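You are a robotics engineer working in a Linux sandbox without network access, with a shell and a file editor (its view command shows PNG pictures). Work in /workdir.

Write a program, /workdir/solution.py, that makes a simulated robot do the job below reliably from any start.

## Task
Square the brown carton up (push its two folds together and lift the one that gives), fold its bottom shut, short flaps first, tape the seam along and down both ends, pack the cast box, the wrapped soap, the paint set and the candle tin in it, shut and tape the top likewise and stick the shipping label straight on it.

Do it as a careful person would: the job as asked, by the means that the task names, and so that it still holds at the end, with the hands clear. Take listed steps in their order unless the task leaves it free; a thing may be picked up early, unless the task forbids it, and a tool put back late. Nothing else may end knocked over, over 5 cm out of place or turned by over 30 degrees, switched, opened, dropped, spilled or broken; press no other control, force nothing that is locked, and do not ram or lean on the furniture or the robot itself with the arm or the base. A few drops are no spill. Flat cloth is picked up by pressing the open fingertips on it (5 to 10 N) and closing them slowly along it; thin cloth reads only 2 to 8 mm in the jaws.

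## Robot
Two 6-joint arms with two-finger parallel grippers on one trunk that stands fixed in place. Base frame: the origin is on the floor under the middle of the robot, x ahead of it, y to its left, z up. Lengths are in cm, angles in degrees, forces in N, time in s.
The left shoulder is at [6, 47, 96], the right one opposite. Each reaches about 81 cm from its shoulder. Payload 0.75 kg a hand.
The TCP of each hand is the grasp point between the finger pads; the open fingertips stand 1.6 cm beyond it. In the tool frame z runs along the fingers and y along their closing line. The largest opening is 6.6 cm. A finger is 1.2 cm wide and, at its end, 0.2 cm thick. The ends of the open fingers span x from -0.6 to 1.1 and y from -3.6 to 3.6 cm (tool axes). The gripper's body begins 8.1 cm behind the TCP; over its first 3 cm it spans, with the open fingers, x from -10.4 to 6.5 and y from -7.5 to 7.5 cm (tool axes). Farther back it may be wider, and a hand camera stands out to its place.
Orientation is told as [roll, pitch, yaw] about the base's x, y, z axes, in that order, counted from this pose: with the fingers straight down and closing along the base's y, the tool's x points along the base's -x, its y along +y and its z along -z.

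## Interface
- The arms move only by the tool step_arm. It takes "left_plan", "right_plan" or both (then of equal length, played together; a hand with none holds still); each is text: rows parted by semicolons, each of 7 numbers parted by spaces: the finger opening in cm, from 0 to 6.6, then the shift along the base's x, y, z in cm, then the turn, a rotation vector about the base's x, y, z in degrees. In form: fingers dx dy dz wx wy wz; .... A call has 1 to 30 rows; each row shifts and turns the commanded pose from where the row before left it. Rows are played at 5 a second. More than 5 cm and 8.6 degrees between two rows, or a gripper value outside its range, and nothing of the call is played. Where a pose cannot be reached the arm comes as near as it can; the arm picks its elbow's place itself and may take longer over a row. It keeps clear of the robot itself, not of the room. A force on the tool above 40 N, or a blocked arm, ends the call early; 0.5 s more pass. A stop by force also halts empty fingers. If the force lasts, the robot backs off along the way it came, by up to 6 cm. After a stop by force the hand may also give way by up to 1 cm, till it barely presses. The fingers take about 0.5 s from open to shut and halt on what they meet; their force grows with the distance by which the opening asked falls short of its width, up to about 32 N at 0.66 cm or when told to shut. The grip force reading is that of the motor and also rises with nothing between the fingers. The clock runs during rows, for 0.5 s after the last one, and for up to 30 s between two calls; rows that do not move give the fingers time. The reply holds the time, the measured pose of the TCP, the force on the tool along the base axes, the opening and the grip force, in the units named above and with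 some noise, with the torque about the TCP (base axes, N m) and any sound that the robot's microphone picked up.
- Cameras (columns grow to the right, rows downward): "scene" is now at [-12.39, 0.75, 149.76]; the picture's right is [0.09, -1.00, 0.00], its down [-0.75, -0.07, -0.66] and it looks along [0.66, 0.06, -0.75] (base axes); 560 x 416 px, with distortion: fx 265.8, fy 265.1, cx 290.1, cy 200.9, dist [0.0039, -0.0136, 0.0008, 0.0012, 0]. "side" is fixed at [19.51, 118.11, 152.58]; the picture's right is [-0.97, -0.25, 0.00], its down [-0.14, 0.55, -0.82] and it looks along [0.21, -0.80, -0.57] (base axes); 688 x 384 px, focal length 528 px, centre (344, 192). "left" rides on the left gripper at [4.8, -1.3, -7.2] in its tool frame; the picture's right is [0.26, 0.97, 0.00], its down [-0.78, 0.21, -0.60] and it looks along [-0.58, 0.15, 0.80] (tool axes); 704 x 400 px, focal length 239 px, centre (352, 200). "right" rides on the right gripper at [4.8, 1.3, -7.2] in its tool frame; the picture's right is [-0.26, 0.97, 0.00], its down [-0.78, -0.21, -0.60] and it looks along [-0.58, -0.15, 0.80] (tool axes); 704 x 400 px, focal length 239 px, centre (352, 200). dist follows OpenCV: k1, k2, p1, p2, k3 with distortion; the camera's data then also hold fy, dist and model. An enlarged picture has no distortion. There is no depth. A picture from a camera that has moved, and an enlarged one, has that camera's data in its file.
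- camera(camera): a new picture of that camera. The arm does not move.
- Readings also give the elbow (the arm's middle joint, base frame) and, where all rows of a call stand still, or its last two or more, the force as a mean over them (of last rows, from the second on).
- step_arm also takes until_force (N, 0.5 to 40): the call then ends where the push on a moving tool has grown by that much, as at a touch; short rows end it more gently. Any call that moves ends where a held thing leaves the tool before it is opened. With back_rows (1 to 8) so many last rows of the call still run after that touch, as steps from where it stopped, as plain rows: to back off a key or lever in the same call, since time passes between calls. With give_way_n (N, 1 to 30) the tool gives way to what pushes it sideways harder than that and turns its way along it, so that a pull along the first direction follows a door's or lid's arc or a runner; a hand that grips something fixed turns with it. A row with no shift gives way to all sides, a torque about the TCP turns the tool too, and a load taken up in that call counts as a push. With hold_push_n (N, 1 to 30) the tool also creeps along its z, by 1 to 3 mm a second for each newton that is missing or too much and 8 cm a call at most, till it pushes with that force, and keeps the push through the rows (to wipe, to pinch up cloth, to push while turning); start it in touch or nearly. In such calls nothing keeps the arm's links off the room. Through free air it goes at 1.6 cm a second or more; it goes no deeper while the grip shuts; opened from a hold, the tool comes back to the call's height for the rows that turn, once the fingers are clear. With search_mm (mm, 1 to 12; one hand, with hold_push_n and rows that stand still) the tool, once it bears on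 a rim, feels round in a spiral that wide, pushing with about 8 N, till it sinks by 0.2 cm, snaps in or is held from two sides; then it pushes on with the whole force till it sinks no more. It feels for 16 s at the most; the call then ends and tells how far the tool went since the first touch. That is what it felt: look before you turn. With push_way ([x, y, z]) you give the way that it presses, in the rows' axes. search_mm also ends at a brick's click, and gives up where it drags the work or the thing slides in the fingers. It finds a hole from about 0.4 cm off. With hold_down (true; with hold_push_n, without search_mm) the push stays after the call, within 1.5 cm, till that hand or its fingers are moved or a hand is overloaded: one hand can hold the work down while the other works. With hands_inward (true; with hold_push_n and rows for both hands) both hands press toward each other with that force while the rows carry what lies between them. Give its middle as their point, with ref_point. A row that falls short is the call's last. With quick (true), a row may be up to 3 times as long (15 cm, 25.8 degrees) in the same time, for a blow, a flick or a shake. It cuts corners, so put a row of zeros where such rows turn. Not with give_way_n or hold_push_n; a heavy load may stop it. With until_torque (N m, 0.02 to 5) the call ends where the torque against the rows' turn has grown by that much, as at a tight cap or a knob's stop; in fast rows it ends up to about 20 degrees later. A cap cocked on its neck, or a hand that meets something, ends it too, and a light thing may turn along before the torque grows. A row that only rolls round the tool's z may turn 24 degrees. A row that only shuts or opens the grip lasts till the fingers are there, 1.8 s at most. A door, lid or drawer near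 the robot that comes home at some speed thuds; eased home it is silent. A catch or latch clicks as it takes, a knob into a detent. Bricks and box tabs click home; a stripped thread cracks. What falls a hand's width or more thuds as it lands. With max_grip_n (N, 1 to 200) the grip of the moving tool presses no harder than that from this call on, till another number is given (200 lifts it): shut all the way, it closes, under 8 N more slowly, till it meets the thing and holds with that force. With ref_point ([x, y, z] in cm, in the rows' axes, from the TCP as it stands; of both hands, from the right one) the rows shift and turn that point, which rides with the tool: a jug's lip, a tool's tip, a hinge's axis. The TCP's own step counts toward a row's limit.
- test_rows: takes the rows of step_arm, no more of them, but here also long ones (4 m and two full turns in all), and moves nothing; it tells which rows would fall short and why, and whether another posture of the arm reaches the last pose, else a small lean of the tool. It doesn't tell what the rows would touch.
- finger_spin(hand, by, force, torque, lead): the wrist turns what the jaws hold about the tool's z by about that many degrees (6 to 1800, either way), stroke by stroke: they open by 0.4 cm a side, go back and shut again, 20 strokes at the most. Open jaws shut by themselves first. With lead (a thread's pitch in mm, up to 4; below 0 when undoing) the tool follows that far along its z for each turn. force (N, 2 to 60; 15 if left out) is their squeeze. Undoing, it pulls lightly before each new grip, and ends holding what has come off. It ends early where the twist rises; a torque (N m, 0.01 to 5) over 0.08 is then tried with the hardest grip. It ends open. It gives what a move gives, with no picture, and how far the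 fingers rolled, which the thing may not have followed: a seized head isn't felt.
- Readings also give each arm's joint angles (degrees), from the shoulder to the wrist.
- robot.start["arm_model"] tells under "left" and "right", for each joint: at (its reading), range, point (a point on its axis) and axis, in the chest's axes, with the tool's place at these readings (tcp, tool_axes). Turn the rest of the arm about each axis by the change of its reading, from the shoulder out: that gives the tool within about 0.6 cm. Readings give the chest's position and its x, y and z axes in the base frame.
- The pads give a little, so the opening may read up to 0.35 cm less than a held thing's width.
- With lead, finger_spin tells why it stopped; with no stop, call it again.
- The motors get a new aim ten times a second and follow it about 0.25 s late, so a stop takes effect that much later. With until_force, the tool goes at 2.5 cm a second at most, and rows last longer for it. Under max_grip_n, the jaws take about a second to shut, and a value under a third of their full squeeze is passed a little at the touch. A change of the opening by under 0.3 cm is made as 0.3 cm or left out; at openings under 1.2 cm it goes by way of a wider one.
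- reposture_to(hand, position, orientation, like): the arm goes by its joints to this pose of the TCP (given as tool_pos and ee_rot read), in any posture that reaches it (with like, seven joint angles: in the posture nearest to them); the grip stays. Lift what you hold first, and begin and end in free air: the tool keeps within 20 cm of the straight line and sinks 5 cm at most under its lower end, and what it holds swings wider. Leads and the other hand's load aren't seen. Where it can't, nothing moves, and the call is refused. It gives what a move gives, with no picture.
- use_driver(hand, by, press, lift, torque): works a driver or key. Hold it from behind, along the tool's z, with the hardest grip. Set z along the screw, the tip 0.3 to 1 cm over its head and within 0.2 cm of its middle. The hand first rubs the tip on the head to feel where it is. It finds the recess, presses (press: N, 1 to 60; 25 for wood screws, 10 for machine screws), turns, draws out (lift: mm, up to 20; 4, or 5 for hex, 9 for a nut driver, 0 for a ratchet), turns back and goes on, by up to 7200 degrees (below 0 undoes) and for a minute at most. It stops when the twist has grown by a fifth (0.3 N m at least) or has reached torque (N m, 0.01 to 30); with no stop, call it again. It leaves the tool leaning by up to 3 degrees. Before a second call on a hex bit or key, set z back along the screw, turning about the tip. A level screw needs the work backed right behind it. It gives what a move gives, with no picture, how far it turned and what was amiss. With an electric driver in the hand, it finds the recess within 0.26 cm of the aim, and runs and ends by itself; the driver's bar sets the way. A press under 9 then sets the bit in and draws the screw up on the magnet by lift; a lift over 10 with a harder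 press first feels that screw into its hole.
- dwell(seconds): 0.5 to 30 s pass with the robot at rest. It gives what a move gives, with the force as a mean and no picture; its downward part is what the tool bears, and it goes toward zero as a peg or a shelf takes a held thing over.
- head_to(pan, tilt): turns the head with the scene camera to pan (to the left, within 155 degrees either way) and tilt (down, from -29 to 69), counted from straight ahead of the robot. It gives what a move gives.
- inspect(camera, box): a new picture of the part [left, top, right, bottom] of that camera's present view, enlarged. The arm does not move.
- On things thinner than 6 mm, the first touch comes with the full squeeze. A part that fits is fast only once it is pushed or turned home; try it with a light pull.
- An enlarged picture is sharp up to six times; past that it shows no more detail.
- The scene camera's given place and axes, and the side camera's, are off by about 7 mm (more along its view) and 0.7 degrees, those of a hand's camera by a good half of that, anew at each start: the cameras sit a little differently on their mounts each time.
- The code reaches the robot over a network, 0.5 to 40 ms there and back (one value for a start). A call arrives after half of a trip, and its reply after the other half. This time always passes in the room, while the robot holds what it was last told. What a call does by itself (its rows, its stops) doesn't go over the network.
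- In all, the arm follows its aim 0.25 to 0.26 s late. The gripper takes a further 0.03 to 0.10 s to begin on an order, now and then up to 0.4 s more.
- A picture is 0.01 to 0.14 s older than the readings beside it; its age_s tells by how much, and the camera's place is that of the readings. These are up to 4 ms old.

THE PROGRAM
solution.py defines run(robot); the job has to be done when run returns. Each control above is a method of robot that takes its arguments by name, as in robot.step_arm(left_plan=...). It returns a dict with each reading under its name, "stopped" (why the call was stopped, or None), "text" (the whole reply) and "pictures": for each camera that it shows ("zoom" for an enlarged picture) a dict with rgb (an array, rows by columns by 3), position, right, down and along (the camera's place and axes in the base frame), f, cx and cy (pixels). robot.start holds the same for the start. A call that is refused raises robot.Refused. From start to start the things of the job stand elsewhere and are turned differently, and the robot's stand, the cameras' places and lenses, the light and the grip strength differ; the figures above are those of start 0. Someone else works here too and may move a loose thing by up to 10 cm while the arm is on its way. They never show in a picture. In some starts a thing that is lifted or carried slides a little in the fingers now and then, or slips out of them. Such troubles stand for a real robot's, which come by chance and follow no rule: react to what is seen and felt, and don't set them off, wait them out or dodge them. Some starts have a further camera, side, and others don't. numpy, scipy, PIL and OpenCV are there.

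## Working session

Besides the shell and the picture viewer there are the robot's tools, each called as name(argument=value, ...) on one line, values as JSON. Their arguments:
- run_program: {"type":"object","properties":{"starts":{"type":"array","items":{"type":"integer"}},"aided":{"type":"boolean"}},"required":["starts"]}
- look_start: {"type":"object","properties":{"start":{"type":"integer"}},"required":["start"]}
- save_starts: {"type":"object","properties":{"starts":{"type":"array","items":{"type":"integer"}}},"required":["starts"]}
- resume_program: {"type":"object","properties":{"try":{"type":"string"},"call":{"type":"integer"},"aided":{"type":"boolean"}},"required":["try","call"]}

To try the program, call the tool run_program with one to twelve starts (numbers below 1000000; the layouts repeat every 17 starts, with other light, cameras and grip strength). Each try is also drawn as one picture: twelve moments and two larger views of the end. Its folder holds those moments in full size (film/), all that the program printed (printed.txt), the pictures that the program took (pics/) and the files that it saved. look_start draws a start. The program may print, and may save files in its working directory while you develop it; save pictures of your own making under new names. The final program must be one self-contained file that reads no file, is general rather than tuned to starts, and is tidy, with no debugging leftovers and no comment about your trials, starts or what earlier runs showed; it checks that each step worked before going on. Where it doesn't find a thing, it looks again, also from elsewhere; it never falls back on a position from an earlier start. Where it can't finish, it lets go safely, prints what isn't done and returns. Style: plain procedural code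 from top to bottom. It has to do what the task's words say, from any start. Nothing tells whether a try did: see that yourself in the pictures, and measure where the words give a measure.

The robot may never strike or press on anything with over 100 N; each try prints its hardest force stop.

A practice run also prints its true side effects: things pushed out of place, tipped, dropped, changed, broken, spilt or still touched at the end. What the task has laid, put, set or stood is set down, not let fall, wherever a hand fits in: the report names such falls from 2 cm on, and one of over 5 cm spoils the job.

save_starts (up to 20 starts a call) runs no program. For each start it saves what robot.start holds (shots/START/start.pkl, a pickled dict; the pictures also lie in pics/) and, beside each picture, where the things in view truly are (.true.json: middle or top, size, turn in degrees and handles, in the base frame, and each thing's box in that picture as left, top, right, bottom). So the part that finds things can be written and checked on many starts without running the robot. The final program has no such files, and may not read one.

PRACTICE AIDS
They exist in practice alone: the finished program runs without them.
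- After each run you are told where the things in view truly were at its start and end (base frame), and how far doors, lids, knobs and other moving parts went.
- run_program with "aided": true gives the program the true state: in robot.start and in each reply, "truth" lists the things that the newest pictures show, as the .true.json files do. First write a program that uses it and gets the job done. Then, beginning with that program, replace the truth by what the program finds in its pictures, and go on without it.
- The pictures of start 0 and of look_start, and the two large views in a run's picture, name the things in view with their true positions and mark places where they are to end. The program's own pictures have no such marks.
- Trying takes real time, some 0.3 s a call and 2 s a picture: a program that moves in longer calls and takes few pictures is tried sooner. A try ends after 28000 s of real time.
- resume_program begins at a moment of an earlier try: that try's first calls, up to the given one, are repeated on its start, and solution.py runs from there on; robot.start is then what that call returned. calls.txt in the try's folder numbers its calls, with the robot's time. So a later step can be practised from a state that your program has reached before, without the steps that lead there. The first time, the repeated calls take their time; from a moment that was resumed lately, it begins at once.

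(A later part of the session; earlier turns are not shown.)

```bash
cd /workdir && cat dev/src/10_base.py
```

```text
"""Squares, closes, tapes, packs and labels a carton with two arms and the head camera."""
from itertools import islice
from types import SimpleNamespace

import cv2
import numpy as np
from scipy.optimize import least_squares
from scipy.spatial.transform import Rotation

HANDS = ("left", "right")
SIDE = {"left": 1, "right": -1}
UP = np.array([0.0, 0.0, 1.0])
TABLE = 74.0
OPEN = 6.6

S = SimpleNamespace()  # all that the program has been told or has found out


class Trouble(Exception):
    """A step that cannot be finished."""


class Snag(Trouble):
    """The tape gun has caught on something or has slipped from the hand."""


# ---------------------------------------------------------------- geometry
def turn(vector):
    return Rotation.from_rotvec(np.radians(vector)).as_matrix()


def turn_of(R):
    return np.degrees(Rotation.from_matrix(R).as_rotvec())


def cos_sin(angle):
    return np.cos(np.radians(angle)), np.sin(np.radians(angle))


def rx(angle):
    c, s = cos_sin(angle)
    return np.array([[1, 0, 0], [0, c, -s], [0, s, c]])


def ry(angle):
    c, s = cos_sin(angle)
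    return np.array([[c, 0, s], [0, 1, 0], [-s, 0, c]])


def rz(angle):
    c, s = cos_sin(angle)
    return np.array([[c, -s, 0], [s, c, 0], [0, 0, 1]])


def wrap(angle, period=360):
    return (angle + period / 2) % period - period / 2


def spot(place, u, v, z):
    """The point at height z, u along and v across a place (x, y, heading)."""
    return np.array([place[0], place[1], 0]) + rz(place[2]) @ (u, v, z)


def lean(heading, dip, roll=0):
    """Hand axes: fingers toward a heading, dip degrees under level; at roll 0 the hand camera is below."""
    return rz(heading) @ ry(dip + 90) @ rz(roll)


def shifted(pose, by):
    return pose[0] + np.asarray(by, float), pose[1]


def raised(poses, cm):
    return {h: shifted(pose, cm * UP) for h, pose in poses.items()}


def backed(pose, cm):
    return shifted(pose, -cm * pose[1][:, 2])


# ---------------------------------------------------------------- the arms (a pose is fingertip, hand axes)
SHOULDER = {"left": np.array([6.0, 47, 96]), "right": np.array([6.0, -47, 96])}
UPPER_ARM, FOREARM = np.array([5.955, 0, 30.0]), 30.0
TCP_TO_TIP = np.array([0.25, 0, 1.6])
WRIST_TO_TIP = TCP_TO_TIP + (0, 0, 19.98)
LOWEST = np.array([-175, -104, 0, -175, 10, -175])
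HIGHEST = np.array([175, 70, 166, 175, 126, 175])
PLAY = np.array([0.2, 0.82, 0.5, 0, 0, 0])  # how far each joint trails its aim
PARKED = {h: (np.array([27, 56 * SIDE[h], 104.0]), lean(0, 90)) for h in HANDS}


def forward(h, q):
    s = -SIDE[h]
    R = rz(s * q[0]) @ ry(q[1])
    elbow = SHOULDER[h] + R @ UPPER_ARM
    R = R @ ry(q[2])
    wrist = elbow + R[:, 2] * FOREARM
    R = R @ rz(s * q[3]) @ ry(q[4]) @ rz(s * q[5])
    return wrist + R @ WRIST_TO_TIP, R


def inverse(h, pose):
    """Joint angles for a pose; one that is too far gives the stretched arm."""
    s, upper = -SIDE[h], np.linalg.norm(UPPER_ARM)
    w = pose[0] - pose[1] @ WRIST_TO_TIP - SHOULDER[h]
    bend = np.arccos(np.clip((w @ w - upper**2 - FOREARM**2) / (2 * upper * FOREARM), -1, 1))
    slant = np.arctan2(UPPER_ARM[0], UPPER_ARM[2])
    rise = np.arctan2(np.hypot(w[0], w[1]), w[2]) - np.arctan2(FOREARM * np.sin(bend), upper + FOREARM * np.cos(bend))
    q1, q2, q3 = np.degrees([np.arctan2(w[1], w[0]), rise - slant, bend + slant])
    M = (rz(q1) @ ry(q2 + q3)).T @ pose[1]
    q4, q5, q6 = np.degrees([np.arctan2(M[1, 2], M[0, 2]), np.arccos(np.clip(M[2, 2], -1, 1)),
                             np.arctan2(M[2, 1], -M[2, 0])])
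    return np.array([s * q1, q2, q3, s * q4, q5, s * q6])


def stretch(h, pose):
    return np.linalg.norm(pose[0] - pose[1] @ WRIST_TO_TIP - SHOULDER[h])


def reach(h, pose):
    """Degrees that the joint nearest to its end has left in a pose; a cm that is left to stretch counts as four."""
    q = inverse(h, pose) - S.zero[h]
    return min((q - LOWEST).min(), (HIGHEST - q).min(), 4 * (60.1 - stretch(h, pose)))


def read_joints(h):
    roll, pitch, yaw = S.reply[h + "_ee_rot"]
    R = rz(yaw) @ ry(pitch) @ rx(roll) @ ry(180)
    return inverse(h, (np.array(S.reply[h + "_tool_pos"]) + R @ TCP_TO_TIP, R))


def where(h):
    return forward(h, read_joints(h) + S.zero[h])


def opening(h):
    return S.reply[h + "_width"]


def behind(h):
    """From the commanded fingertip to the true one."""
    return where(h)[0] - S.goal[h][0]


def ask(control, **arguments):
    reply = getattr(S.robot, control)(**arguments)
    if "left_tool_pos" in reply:
        S.reply = {name: value for name, value in reply.items() if name != "pictures"}
    S.heard += "".join(line for line in reply["text"].splitlines() if line.startswith("heard"))
    return reply


def anchor(h):
    """Count the next rows from where the hand has come to rest."""
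    S.goal[h] = where(h)
    S.aim[h] = forward(h, read_joints(h) + S.lag[h])


def rows_for(h, path):
    rows, q = [], inverse(h, S.goal[h])
    for pose in path:
        before, q = q, inverse(h, pose)
        S.lag[h] = np.clip(S.lag[h] + np.clip(8 * (q - before), -PLAY, PLAY), -PLAY, PLAY)
        (p0, R0), (p1, R1) = S.aim[h], forward(h, q - S.zero[h] + S.lag[h])
        step = (p1 - R1 @ TCP_TO_TIP) - (p0 - R0 @ TCP_TO_TIP)
        rows.append(" ".join("%.3f" % v for v in (S.width[h], *step, *turn_of(R1 @ R0.T))))
        S.goal[h], S.aim[h] = pose, (p1, R1)
    return "; ".join(rows)


def play(paths, **options):
    """Play one pose a row for each hand; tells whether all rows ran."""
    count = max(len(path) for path in paths.values())
    paths = {h: path + [path[-1]] * (count - len(path)) for h, path in paths.items()}
    for part in np.array_split(np.arange(count), -(-count // 30)):
        plans = {h + "_plan": rows_for(h, [paths[h][i] for i in part]) for h in paths}
        reply = ask("step_arm", **plans, **options)
        if reply["stopped"] or "out of reach" in reply["text"]:
            for h in paths:
                S.lag[h] = np.zeros(6)
                anchor(h)
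            return False
    return True


def press(left=None, right=None, cm=0.8, degrees=5, **options):
    """Straight lines through poses, counted from the last command, so that a push is kept."""
    stops = {h: [v] if isinstance(v, tuple) else v for h, v in zip(HANDS, (left, right)) if v is not None}
    last, paths = {h: S.goal[h] for h in stops}, {h: [] for h in stops}
    for i in range(max(len(v) for v in stops.values())):
        ahead = {h: v[min(i, len(v) - 1)] for h, v in stops.items()}
        legs = {h: (ahead[h][0] - last[h][0], turn_of(ahead[h][1] @ last[h][1].T)) for h in stops}
        count = int(max(max(np.linalg.norm(d) / cm, np.linalg.norm(w) / degrees) for d, w in legs.values()) + 0.99)
        for h, (d, w) in legs.items():
            paths[h] += [(last[h][0] + d * t, turn(w * t) @ last[h][1]) for t in np.linspace(0, 1, max(count, 1) + 1)[1:]]
        last = ahead
    return play(paths, **options)


def move(left=None, right=None, cm=2.5, **options):
    """Straight lines through free air."""
    for h, stops in zip(HANDS, (left, right)):
        if stops is not None:
            anchor(h)
    return press(left, right, cm=cm, degrees=6, **options)


def arrive(**poses):
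    """Move to poses and correct what is left."""
    for _ in range(3):
        move(**poses, cm=1.5)
        if max(np.linalg.norm(where(h)[0] - pose[0]) for h, pose in poses.items()) < 0.45:
            return True
    return False


def lift(cm, *hands):
    return press(**{h: shifted(S.goal[h], cm * UP) for h in hands}, cm=2)


def back_off(ways):
    return move(**{h: shifted(where(h), way) for h, way in ways.items()})


def jaws(force=200, **widths):
    S.width.update(widths)
    return play({h: [S.goal[h]] * 2 for h in widths}, max_grip_n=force)


def per_hand(steps):
    """A list of {hand: pose} as {hand: list of poses}."""
    return {h: [step[h] for step in steps] for h in steps[0]}


# ---------------------------------------------------------------- keeping clear
def grid(xs, ys, zs):
    return np.array([(x, y, z) for x in xs for y in ys for z in zs], float)


HAND_BODY = np.vstack([grid((-2, 2), (-7.5, -4, 0, 4, 7.5), (-8.6, -11)), grid((4, 6.5), (-2, 2), (-9.7, -13)),
                       grid((-6.5, -9, -11.5), (-2.2, 2.2), (-11, -15)), grid((-3, 3), (-3, 3), (-16, -21, -25))])
ROOM = {"table": ((40, 0, 0), 200, 200, TABLE), "deck": ((-12.5, 0, 0), 30, 62, 83.0),
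        "mast": ((-22, 0, 0), 5, 5, 150.0)}  # each a block: place, half length, half width, top


def hand_points(pose, width, load=()):
    fingers = [(x * (0.4 + 0.33 * d), y * (width / 2 + 0.2 + 0.3 * d), -d)
               for d in (0, 2.5, 5, 7.5) for x in (-1, 1) for y in (-1, 1)]
    return pose[0] + np.vstack([fingers, HAND_BODY, *load]) @ pose[1].T


def clearance(points, blocks):
    gaps = [99.0]
    for place, half_length, half_width, top in blocks:
        local = np.abs((points - spot(place, 0, 0, 0)) @ rz(place[2]))
        gaps.append(np.max([local[:, 0] - half_length, local[:, 1] - half_width, points[:, 2] - top], axis=0).min())
    return min(gaps)


def apart(a, b):
    return np.linalg.norm(a[:, None] - b[None], axis=2).min()


def joint_path(h, poses):
    path = []
    for a, b in zip(poses, poses[1:]):
        qa, qb = inverse(h, a), inverse(h, b)
        fine = [forward(h, qa + (qb - qa) * t) for t in np.linspace(0, 1, 13)]
        size = max(max(np.linalg.norm(p[0] - o[0]) / 3.6, np.linalg.norm(turn_of(p[1] @ o[1].T)) / 7)
                   for o, p in zip(fine, fine[1:]))
        count = int(max(12 * size, np.abs(qb - qa).max() / 9)) + 1
        path += [forward(h, qa + (qb - qa) * t) for t in np.linspace(0, 1, count + 1)[1:]]
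    return path


def route(h, goal, others):
    """The first of some ways to a pose that keeps clear of all things and of the other hand's points."""
    def room(pose):
        points = hand_points(pose, max(S.width[h], opening(h)), S.load[h])
        return min(clearance(points, S.blocks.values()), apart(points, others) - 2.5)

    start, best = where(h), (-99, None)
    enough = min(2.5, room(start) - 0.3, room(goal) - 0.3)
    out = np.array([-0.4, SIDE[h], 0.6])
    detours = [(0 * UP, 0 * UP)] + [(a * d, b * d) for d in (5 * UP, 10 * UP, 8 * out, 16 * UP, 15 * out)
                                    for a, b in ((1, 0), (0, 1), (1, 1))]
    for middle in ([], [PARKED[h]]):
        for first, last in detours:
            poses = [start] + [shifted(start, first)] * bool(first.any()) + middle
            poses += [shifted(goal, last)] * bool(last.any()) + [goal]
            if all(reach(h, pose) > 8 for pose in poses[1:-1]):
                path = joint_path(h, poses)
                gap = min(room(pose) for pose in path)
                if gap >= enough:
                    return path
                best = max(best, (gap, path), key=lambda pair: pair[0])
    if best[0] < min(0, enough - 1):
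        raise Trouble("the %s hand finds no free way" % h)
    return best[1]


def travel(**goals):
    """Bring the hands to poses by free ways, together where they cannot meet."""
    def points(h, pose):
        return hand_points(pose, S.width[h], S.load[h])

    paths = {}
    for h, other in (HANDS, HANDS[::-1]):
        if h in goals:
            anchor(h)
            paths[h] = route(h, goals[h], points(other, goals.get(other) or where(other)))
    turns = [paths]
    if len(paths) == 2:
        count = max(len(path) for path in paths.values())
        both = {h: path + [path[-1]] * (count - len(path)) for h, path in paths.items()}
        if min(apart(points("left", a), points("right", b)) for a, b in zip(*both.values())) < 4:
            turns = [{"right": route("right", PARKED["right"], points("left", where("left")))},
                     {"left": paths["left"]}, {"right": joint_path("right", [PARKED["right"], goals["right"]])}]
    for part in turns:
        if not play(part):
            return False
    return True


def clear_of_trunk(h, pose):
    """Ask whether the arm would come down to a pose that is near the robot's trunk."""
    kept, path = (S.goal[h], S.aim[h], S.lag[h]), joint_path(h, [where(h), shifted(pose, (6, 0, 22))])
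    rows = rows_for(h, path[::-4][::-1] + [shifted(pose, (-0.3, 0, -0.1))])
    S.goal[h], S.aim[h], S.lag[h] = kept
    return "robot's body" not in ask("test_rows", **{h + "_plan": rows})["text"]


def park(*hands):
    return travel(**{h: PARKED[h] for h in hands or HANDS if h not in S.busy})


def put_back(h):
    """Set what a hand holds down where it was taken."""
    hold, height, least_opening = S.taken_from[h]
    for _ in range(3):
        if travel(**{h: shifted(hold, height * UP)}):
            break
    if opening(h) > least_opening:
        press(**{h: hold}, cm=1.6)
    jaws(**{h: OPEN})
    S.load[h] = []
    back_off({h: 9 * UP})
```

```bash
cd /workdir && grep -n "BERTHS" -B3 -A8 dev/src/85_pack.py | sed -n 1,60p; cat dev/src/99.py; cat dev/ed.py; cat build
```

```text
84-
85-# ---------------------------------------------------------------- packing
86-# The hand, where a thing goes (u, v, height of its underside) and the hand's dip. All stay clear of the short flaps' swing.
87:BERTHS = {"wrapped soap": ("left", 4.1, 3.1, 74.7, 76), "cast box": ("left", -2.4, 2.3, 74.6, 74),
88-          "candle tin": ("left", 2.7, -4.6, 74.6, 90), "paint set": ("right", -1.8, 0.9, 77.7, 88)}
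89-PACKING_HEADINGS = range(150, 201, 10)
90-GRIP_DEPTH = 1.6
91-SPRUNG_BACK = [{"left": angle} for angle in (-61, -30, 0)]
92-SPREAD_FLAP = grid(np.linspace(-11, 11, 9), (-14,), (UPRIGHT - 3.5,))
93-
94-
95-def spreading(place, angle):
--
99-
100-def into_carton(place, name):
101-    """The way of a hand over a long flap, down the middle of the carton and aside to a thing's place."""
102:    h, u, v, base, dip = BERTHS[name]
103-    z = base + GOODS[name][2] - GRIP_DEPTH
104-    way = [(0, -20, 95), (0, -9, 93.2), (0, -3, 89.5), (0, -0.5, 87)] if h == "left" else [(0, 14, 95), (0, 0.8, 94.5), (0, 0.5, 88)]
105-    way += [(u / 2, -2 if name == "candle tin" else 0, 84), (u, v, max(z, 76.8) + 3.6)]
106-    axes = rz(place[2] + 90) @ rx(min(0, 6 * (3.2 - u))) @ lean(0, dip, 180)  # leaning away from a near short flap
107-    return [(spot(place, *point), axes) for point in way + [(u, v, z)]]
108-
109-
110-def jaw_width(name):
--
113-
114-def holds_on(name, place):
115-    """The best holds on a thing on the table, each with its hand's points and its room."""
116:    h, *_, dip = BERTHS[name]
117-    point, holds = spot(place, 0, 0, TABLE + GOODS[name][2] - GRIP_DEPTH), []
118-    others = [block for key, block in S.blocks.items() if key not in ("table", "carton") and key[0] != name]
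119-    for heading, slant, tilt in grid(range(0, 360, 30) if name == "candle tin" else (place[2], place[2] + 180),
120-                                     (0, -12, 14), range(-30, 31, 6)):
121-        pose = point, rz(heading) @ rx(tilt) @ lean(0, dip + slant, 180)
122-        points = hand_points(pose, jaw_width(name))
123-        room = min(reach(h, pose) / 4, reach(h, shifted(pose, 9 * UP)) / 4, clearance(points, others) + 0.5, 2)
124-        if points[16:, 0].min() > 17:
--
142-
143-
144-def stowing_room(name):
145:    return lambda place, least: slack([{BERTHS[name][0]: pose} for pose in into_carton(place, name)], least, left=5.5)
146-
147-
148-def spreading_room(place, least):
149-    return least_of(least, lambda: slack([{"left": spreading(place, angle)} for angle in (40, -120)], least, left=0),
150-                    lambda: floor_room(SPREAD_FLAP, [place]) + 1)
151-
152-
153-def first_and_later(first, *later):
--
174-
175-def pick_up(name):
176-    """Take a thing off the table; tells whether it had stayed in its place and is now held."""
177:    h, (length, width, height), before = BERTHS[name][0], GOODS[name], S.places[name]
178-    S.width[h] = jaw_width(name)
179-    tip, axes = best_hold(holds_on(name, before), S.blocks.get("carton", ROOM["table"]))[0]
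180-    travel(**{h: (tip + 9 * UP, axes)})
181-    look_again(name)
# ---------------------------------------------------------------- the job
def look_around():
    del S.blocks["unknown"], S.blocks["behind"]
    look_over_table()
    for side in (1, -1):
        survey_again(side)
    for name in ("cast box", "wrapped soap", "candle tin") * 2:
        if S.places[name][1] < 9.5:
            set_aside(name)


def closing_room(place, least):
    return least_of(least, lambda: folding_room(place, least), lambda: taping_room(place, least))


def finishing_room(place, least):
    return least_of(least, lambda: labelling_room(place, least), lambda: closing_room(place, least))


def let_go():
    """Set down what the hands hold and take them out of the way."""
    S.busy = set()
    for h in HANDS:
        try:
            if S.load[h]:
                put_back(h)
            jaws(**{h: OPEN})
            back_off({h: 5 * UP})
            park(h)
        except (Trouble, S.robot.Refused):
            print("The %s hand stays where it is." % h)


STEPS = [("matching arms and camera", calibrate), ("finding the things and making room", look_around), ("squaring the carton up", square_up),
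         ("standing it on end", stand_on_end), ("shutting and taping the bottom", lambda: shut_and_tape(closing_room)),
         ("turning it over", turn_over), ("packing", pack), ("shutting and taping the top", lambda: shut_and_tape(finishing_room)),
         ("sticking the label on", stick_label)]


def run(robot):
    begin(robot)
    for i, (_, step) in enumerate(STEPS):
        try:
            step()
        except (Trouble, robot.Refused, ValueError, cv2.error) as trouble:
            print("Stopped: %s. Not done: %s." % (trouble, ", ".join(words for words, _ in STEPS[i:])))
            let_go()
            return
    print("Finished" + "".join(", but " + doubt for doubt in S.doubts) + ".")
def sub(f,a,b,n=1):
    p='/workdir/dev/src/'+f; s=open(p).read()
    assert s.count(a)>=1,(f,a[:60]); assert n==0 or s.count(a)==n,(f,a[:60],s.count(a)); open(p,'w').write(s.replace(a,b))
def fn(f,name,new):
    """replace a top-level function"""
    import re
    p='/workdir/dev/src/'+f; s=open(p).read(); m=re.search(r'^def %s\(.*?(?=^\S|\Z)'%name,s,re.S|re.M); assert m,name
    open(p,'w').write(s[:m.start()]+(new.strip('\n')+'\n\n\n' if new.strip() else '')+s[m.end():])
#!/usr/bin/env python3
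"""build [final] | build [RUN STEP] [-u LAST]; lines ending in #dev are dropped from the final"""
import sys,glob,pickle,os,re
os.chdir('/workdir'); a=sys.argv[1:]
src=''.join(open(f).read() for f in sorted(glob.glob('dev/src/*.py')))
clean=''.join(l for l in src.splitlines(True) if not l.rstrip().endswith('#dev')).rstrip()+'\n'
open('dev/sol.py','w').write(clean)
if a==['final']: open('solution.py','w').write(clean); compile(clean,'s','exec'); print('final',len(clean.splitlines()),'lines'); sys.exit()
until=None; resume=None; exp=''
if '-x' in a: i=a.index('-x'); exp=open(a[i+1]).read(); a=a[:i]+a[i+2:]
if '-u' in a: i=a.index('-u'); until=int(a[i+1]); a=a[:i]+a[i+2:]
if a:
    run=os.path.basename(sorted(glob.glob('runs/'+a[0]+('' if '_' in a[0] else '*')))[0]); resume=(run,int(a[1]))
    print('try',run,'call',pickle.load(open('runs/%s/ck/%02d.pkl'%resume,'rb'))['n'])
src+='\nimport sys; sys.path.insert(0,"/workdir/dev")\nfrom spy import log,st,D,flaps,drive\nexec(open("/workdir/dev/extra.py").read())\ndef run(robot): drive(robot,globals(),%r,%r)\n'%(resume,until)
src+=exp
compile(src,'s','exec'); open('solution.py','w').write(src)
```

```bash
cd /workdir && ./lgs 091_start273 2 2 | cut -c1-220 | head -120
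```

```text
 30 == 2 squaring the carton up t=34 wall=104
 31 tube 2 err [0.43 0.6 0.5 ] 0.94 | (32.7,-12.4,74.2) -61 0
 31 chose (array([39. , -4.5, 29.5]), array([41.95, -9.72, 29.5 ]), 1) room 1.2
 34 on r e(0.1,-0.1,0.6) F(-2,-2,17) | (32.8,-12.3,74.2) -61 0
 35 dragged r e(0.4,0.1,0.6) F(-10,-10,14) | (39.2,-4.7,74.3) -60 1
 39 tube 2 err [0.44 0.56 0.6 ] 0.98 | (39.2,-4.7,74.2) -60 0
 39 chose (array([39.64, -4.14, 30.6 ]), array([42.69, -9.3 , 30.6 ]), 1) room 1.2
 42 down l(34.2,6.6,74.3) e(-0.1,-0.3,0.5) F(-7,11,16) w0.0 r(53.5,-27.6,74.2) e(-0.0,0.1,0.4) F(-12,-4,8) | (39.2,-4.7,74.2) -60 0
 44 in l(34.2,6.6,74.3) e(-0.1,-0.3,0.2) F(-1,3,-1) w0.0 r(52.7,-26.6,74.2) e(0.4,-1.1,-0.6) F(14,-3,-2) | (38.8,-4.5,74.2) -60 0
 45 arc l e(-0.1,-0.2,0.2) F(-2,3,2) w0.0 r e(0.9,-1.5,-0.7) F(3,-7,-1) lw=34 | (38.6,-4.6,74.2) -61 1
 46 arc l e(-0.1,-0.1,-0.1) F(3,-2,2) w0.0 r e(1.2,-1.2,0.2) F(11,-5,4) lw=54 | (38.7,-4.6,74.2) -61 0
 47 risen? 1.00 lw=54 | (38.7,-4.6,74.2) -61 0
 48 risen l e(-0.0,0.0,-0.1) F(-4,5,8) w0.0 r e(0.9,-0.3,1.0) F(12,-2,10) lw=94 | (42.1,-10.1,74.5) -61 2
 52 tube 38 err [0.03 0.5 0.47] 0.97 | (42.1,-10.1,74.2) -61 0
 52 chose (array([42.13, -9.6 , 29.47]), array([42.13, -9.6 , 29.47]), 1) room 1.2
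 55 down l(37.1,1.4,74.6) e(0.1,-0.2,0.6) F(-8,9,13) w0.0 r(52.7,-28.8,83.8) e(-0.3,-0.0,0.0) F(3,0,2) lw=33 | (42.1,-10.1,74.2) -61 0
 57 in l(37.1,1.4,74.6) e(0.1,-0.1,0.1) F(0,-2,2) w0.0 r(51.0,-26.1,83.2) e(-0.3,-0.2,-0.6) F(11,2,-2) lw=37 | (41.8,-9.5,74.2) -61 0
 58 arc l e(-0.0,-0.0,-0.1) F(4,-4,-2) w0.0 r e(-0.1,-0.3,-0.3) F(11,1,2) lw=52 | (41.8,-9.4,74.5) -61 2
 59 risen l e(-0.1,0.1,-0.1) F(-4,5,4) w0.0 r e(0.3,-0.2,1.3) F(-5,-6,1) | (42.5,-10.3,74.5) -60 2
 60 left r e(0.2,0.1,1.2) F(-2,-2,1) lw=35 | (38.4,-1.8,74.2) -61 0
 61 136 r e(-0.1,-0.3,-0.0) F(0,1,3) lw=32 | (38.2,-1.5,74.2) -62 0
 61 chose [39.18 -4.38 29.47] room 1.2
 67 tube 34 err [-0.14 0.46 1.35] 0.97 | (38.2,-1.4,74.2) -62 0
 67 chose (array([38.06, -0.94, 29.35]), array([42.47, -8.79, 29.35]), 1) room 1.2
 70 down l(33.1,10.1,74.3) e(0.1,-0.1,0.5) F(-8,12,18) w0.0 r(49.1,-20.8,83.1) e(-0.1,-0.1,0.0) F(2,1,3) lw=31 | (38.2,-1.4,74.2) -62 0
 72 in l(33.1,10.1,74.3) e(0.1,-0.1,0.2) F(-0,-1,1) w0.0 r(47.3,-18.0,82.3) e(-0.2,-0.3,-0.8) F(10,3,-3) lw=33 | (38.0,-1.3,74.2) -62 0
 73 arc l e(0.2,-0.0,-0.1) F(2,-3,-1) w0.0 r e(0.6,-0.3,0.1) F(-0,-6,1) lw=48 | (38.1,-0.9,75.0) -60 4
 74 risen l e(0.0,0.2,-0.1) F(-4,9,12) w0.0 r e(2.5,-2.6,2.4) F(2,-22,21) lw=70 | (42.9,-8.9,75.6) -59 7
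 78 tube 38 err [0.01 0.47 0.72] 0.97 | (42.7,-9.0,74.2) -61 0
 78 chose (array([42.71, -8.53, 29.72]), array([42.71, -8.53, 29.72]), 1) room 1.2
 81 down l(37.5,2.4,74.4) e(-0.1,-0.1,0.6) F(-6,10,12) w0.0 r(53.4,-27.8,83.8) e(-0.2,-0.1,-0.0) F(2,2,3) lw=34 | (42.7,-9.0,74.2) -61 0
 83 in l(37.5,2.4,74.4) e(-0.0,-0.2,0.1) F(-0,2,3) w0.0 r(51.7,-25.0,83.0) e(-0.3,-0.2,-0.8) F(12,2,-3) lw=37 | (42.5,-8.6,74.2) -61 0
 84 arc l e(-0.1,-0.2,-0.1) F(6,-3,0) w0.0 r e(0.0,-0.5,-0.1) F(4,-2,3) lw=51 | (42.6,-8.6,74.7) -61 3
 85 risen l e(-0.2,0.2,-0.2) F(-4,10,10) w0.0 r e(1.8,-1.9,2.3) F(0,-18,17) lw=76 | (43.1,-8.7,75.3) -59 6
 89 tube 38 err [0.03 0.55 0.97] 0.97 | (42.8,-8.8,74.2) -61 0
 89 chose (array([42.83, -8.25, 29.97]), array([42.83, -8.25, 29.97]), -2) room 1.2
 92 down l(35.2,1.0,74.6) e(0.2,-0.3,0.6) F(-8,10,13) w0.0 r(53.7,-27.5,83.9) e(-0.2,-0.1,0.1) F(3,1,2) lw=34 | (42.8,-8.8,74.2) -61 0
 94 in l(35.2,1.1,74.6) e(0.2,-0.3,0.1) F(3,-3,1) w0.0 r(51.9,-24.7,83.1) e(-0.3,-0.3,-0.7) F(12,3,-1) lw=36 | (42.6,-8.3,74.2) -61 0
 95 arc l e(-0.0,-0.1,-0.1) F(5,-5,-2) w0.0 r e(-0.0,-0.3,-0.3) F(12,2,1) lw=51 | (42.5,-8.1,74.5) -60 2
 96 risen l e(-0.1,0.0,-0.2) F(-5,6,4) w0.0 r e(0.7,-0.2,1.6) F(1,-2,4) | (43.3,-8.7,74.7) -59 3
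 97 left r e(0.4,0.1,1.3) F(-1,-1,1) lw=36 | (38.7,-1.0,74.2) -59 0
 98 136 r e(-0.1,-0.3,0.1) F(2,2,3) lw=32 | (38.5,-0.7,74.2) -59 0
 98 chose [39.84 -3.05 29.97] room 1.2
104 tube 34 err [-0.02 0.45 0.38] 0.96 | (38.4,-0.5,74.2) -59 0
104 chose (array([38.38, -0.05, 31.38]), array([43.06, -7.73, 31.38]), 1) room 0.5
107 down l(32.9,10.7,74.3) e(-0.0,-0.2,0.5) F(-6,10,13) w0.0 r(50.0,-19.5,83.1) e(-0.1,-0.1,0.1) F(2,-0,3) lw=31 | (38.4,-0.5,74.2) -59 0
109 in l(32.9,10.7,74.3) e(0.0,-0.2,0.2) F(1,-1,-0) w0.0 r(48.1,-16.7,82.2) e(-0.3,-0.2,-0.8) F(11,3,-2) lw=33 | (38.3,-0.3,74.2) -59 0
110 arc l e(-0.0,-0.1,-0.1) F(4,-2,-2) w0.0 r e(0.4,-0.3,0.1) F(0,-5,2) lw=49 | (38.4,-0.1,74.9) -59 4
111 risen l e(-0.0,0.1,-0.1) F(-6,10,13) w0.0 r e(2.0,-2.2,2.5) F(3,-18,18) lw=73 | (43.4,-8.0,75.6) -58 7
115 tube 38 err [-0.02 0.57 0.54] 0.96 | (43.3,-8.1,74.2) -59 0
115 chose (array([43.28, -7.53, 31.54]), array([43.28, -7.53, 31.54]), -2) room 1.2
118 down l(35.3,1.6,74.6) e(0.1,-0.2,0.6) F(-7,10,13) w0.0 r(54.6,-26.4,84.0) e(-0.3,-0.0,0.1) F(4,1,2) lw=34 | (43.3,-8.1,74.2) -59 0
120 in l(35.3,1.6,74.6) e(0.1,-0.2,0.1) F(2,-2,1) w0.0 r(52.7,-23.7,83.1) e(-0.3,-0.2,-0.7) F(13,2,-2) lw=36 | (42.9,-7.5,74.2) -59 0
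121 arc l e(-0.1,-0.0,-0.2) F(5,-4,-2) w0.0 r e(-0.1,-0.3,-0.3) F(10,2,1) lw=51 | (42.9,-7.4,74.6) -59 2
122 risen l e(-0.3,0.2,-0.2) F(-9,15,10) w0.0 r e(1.2,-1.1,2.1) F(8,-6,13) lw=81 | (43.5,-7.7,75.1) -57 5
126 tube 38 err [ 0.12 0.67 -0.05] 0.96 | (43.4,-8.0,74.2) -58 0
126 chose (array([43.52, -7.33, 31.95]), array([43.52, -7.33, 31.95]), -2) room 1.2
129 down l(35.4,1.8,74.3) e(-0.0,-0.2,0.6) F(-6,7,9) w0.0 r(55.0,-26.2,83.6) e(-0.2,-0.2,-0.2) F(1,1,2) lw=35 | (43.4,-8.0,74.2) -58 0
131 in l(35.4,1.8,74.3) e(-0.0,-0.1,0.1) F(3,-4,2) w0.0 r(53.1,-23.4,82.8) e(-0.3,-0.3,-1.0) F(14,4,-2) lw=36 | (43.1,-7.5,74.2) -59 0
132 arc l e(-0.1,-0.1,-0.2) F(3,-3,-2) w0.0 r e(0.1,-0.5,-0.1) F(12,1,3) lw=49 | (43.2,-7.4,74.8) -58 3
133 risen l e(-0.4,0.2,-0.1) F(-4,8,10) w0.0 r e(1.9,-2.0,2.3) F(11,-11,18) lw=73 | (43.6,-7.4,75.4) -57 7
137 tube 38 err [-0.02 0.41 0.79] 0.95 | (43.4,-7.5,74.2) -58 0
137 chose (array([43.38, -7.09, 32.79]), array([43.38, -7.09, 32.79]), -2) room 1.1
140 down l(35.4,2.1,74.6) e(0.3,0.1,0.6) F(-7,10,12) w0.0 r(54.9,-25.8,83.7) e(-0.4,-0.1,-0.1) F(2,1,3) lw=34 | (43.4,-7.5,74.2) -58 0
142 in l(35.4,2.1,74.6) e(0.3,0.0,0.1) F(2,-1,2) w0.0 r(53.0,-23.3,82.9) e(-0.5,-0.5,-0.9) F(14,2,-2) lw=36 | (43.1,-7.0,74.2) -58 0
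143 arc l e(0.2,0.2,-0.1) F(5,-4,-2) w0.0 r e(-0.2,-0.5,-0.5) F(12,3,1) lw=51 | (43.1,-6.9,74.5) -58 2
144 risen l e(-0.0,0.3,-0.2) F(-9,16,11) w0.0 r e(1.3,-1.4,2.1) F(10,-5,14) lw=80 | (43.6,-7.3,75.1) -56 5
148 tube 38 err [-0.02 0.47 0.63] 0.96 | (43.5,-7.5,74.2) -57 0
148 chose (array([43.48, -7.03, 33.63]), array([43.48, -7.03, 33.63]), -2) room 1.2
151 down l(35.2,1.8,74.6) e(0.1,-0.2,0.6) F(-6,11,13) w0.0 r(55.5,-25.4,83.9) e(-0.2,0.0,0.1) F(3,-0,2) lw=34 | (43.5,-7.5,74.2) -57 0
153 in l(35.2,1.8,74.6) e(0.1,-0.2,0.1) F(2,-2,1) w0.0 r(53.5,-22.8,83.0) e(-0.3,-0.2,-0.8) F(16,2,-2) lw=36 | (43.2,-7.0,74.2) -57 0
154 arc l e(-0.0,-0.1,-0.1) F(4,-4,-3) w0.0 r e(-0.0,-0.4,-0.3) F(7,-0,1) lw=51 | (43.2,-6.9,74.6) -57 2
155 risen l e(-0.3,0.1,-0.1) F(-8,15,11) w0.0 r e(1.4,-1.3,2.3) F(12,-5,14) lw=79 | (43.7,-7.2,75.3) -55 6
159 tube 38 err [0.18 0.57 0.04] 0.97 | (43.6,-7.4,74.2) -56 0
159 chose (array([43.78, -6.83, 34.04]), array([43.78, -6.83, 34.04]), -2) room 1.0
162 down l(35.3,1.8,74.4) e(0.0,-0.4,0.6) F(-3,7,10) w0.0 r(55.7,-25.0,83.8) e(-0.4,0.1,0.0) F(4,0,2) lw=35 | (43.6,-7.4,74.2) -56 0
164 in l(35.3,1.8,74.4) e(0.0,-0.3,0.1) F(1,-2,2) w0.0 r(53.7,-22.5,82.8) e(-0.5,-0.2,-1.0) F(15,3,-1) lw=37 | (43.4,-7.2,74.2) -56 0
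165 arc l e(-0.0,-0.3,-0.1) F(4,-4,-0) w0.0 r e(0.2,-0.6,0.3) F(13,-0,6) lw=47 | (43.5,-7.1,75.1) -56 5
166 risen l e(-0.4,0.1,-0.2) F(-5,8,11) w0.0 r e(2.2,-2.4,3.0) F(15,-13,22) lw=68 | (43.8,-6.9,76.0) -54 10
170 tube 38 err [-0.06 0.47 1.29] 0.97 | (43.7,-7.1,74.2) -56 0
170 chose (array([43.64, -6.63, 35.29]), array([45.38, -9.08, 5.29]), -2) room 1.0
173 down l(35.0,2.0,74.6) e(0.0,-0.2,0.6) F(-7,10,12) w0.0 r(56.2,-24.6,83.8) e(-0.2,0.0,-0.0) F(4,0,3) lw=34 | (43.7,-7.1,74.2) -56 0
175 in l(35.0,2.0,74.6) e(0.0,-0.2,0.1) F(2,-2,2) w0.0 r(54.1,-22.1,82.8) e(-0.3,-0.3,-1.0) F(16,4,-0) lw=36 | (43.3,-6.6,74.2) -56 0
176 arc l e(-0.2,0.0,-0.1) F(3,-4,-1) w0.0 r e(0.0,-0.3,-0.5) F(13,4,2) lw=50 | (43.2,-6.4,74.6) -55 2
177 risen l e(0.6,0.5,-0.1) F(-4,7,5) w0.0 r e(0.7,-0.4,1.2) F(-4,-4,2) | (45.9,-9.4,74.4) -83 1
178 left r e(0.4,-0.0,0.8) F(-3,-3,6) lw=94 | (45.8,-9.6,74.2) -84 0
179 136 r e(-0.1,-0.0,0.8) F(-8,-8,7) lw=135 | (45.8,-10.1,74.2) -84 0
179 chose [45.38 -9.08 5.29] room 1.2
185 tube 90 err [0.34 0.84 0.28] 0.95 | (45.9,-10.3,74.2) -83 0
185 == 3 standing it on end t=454 wall=736
```

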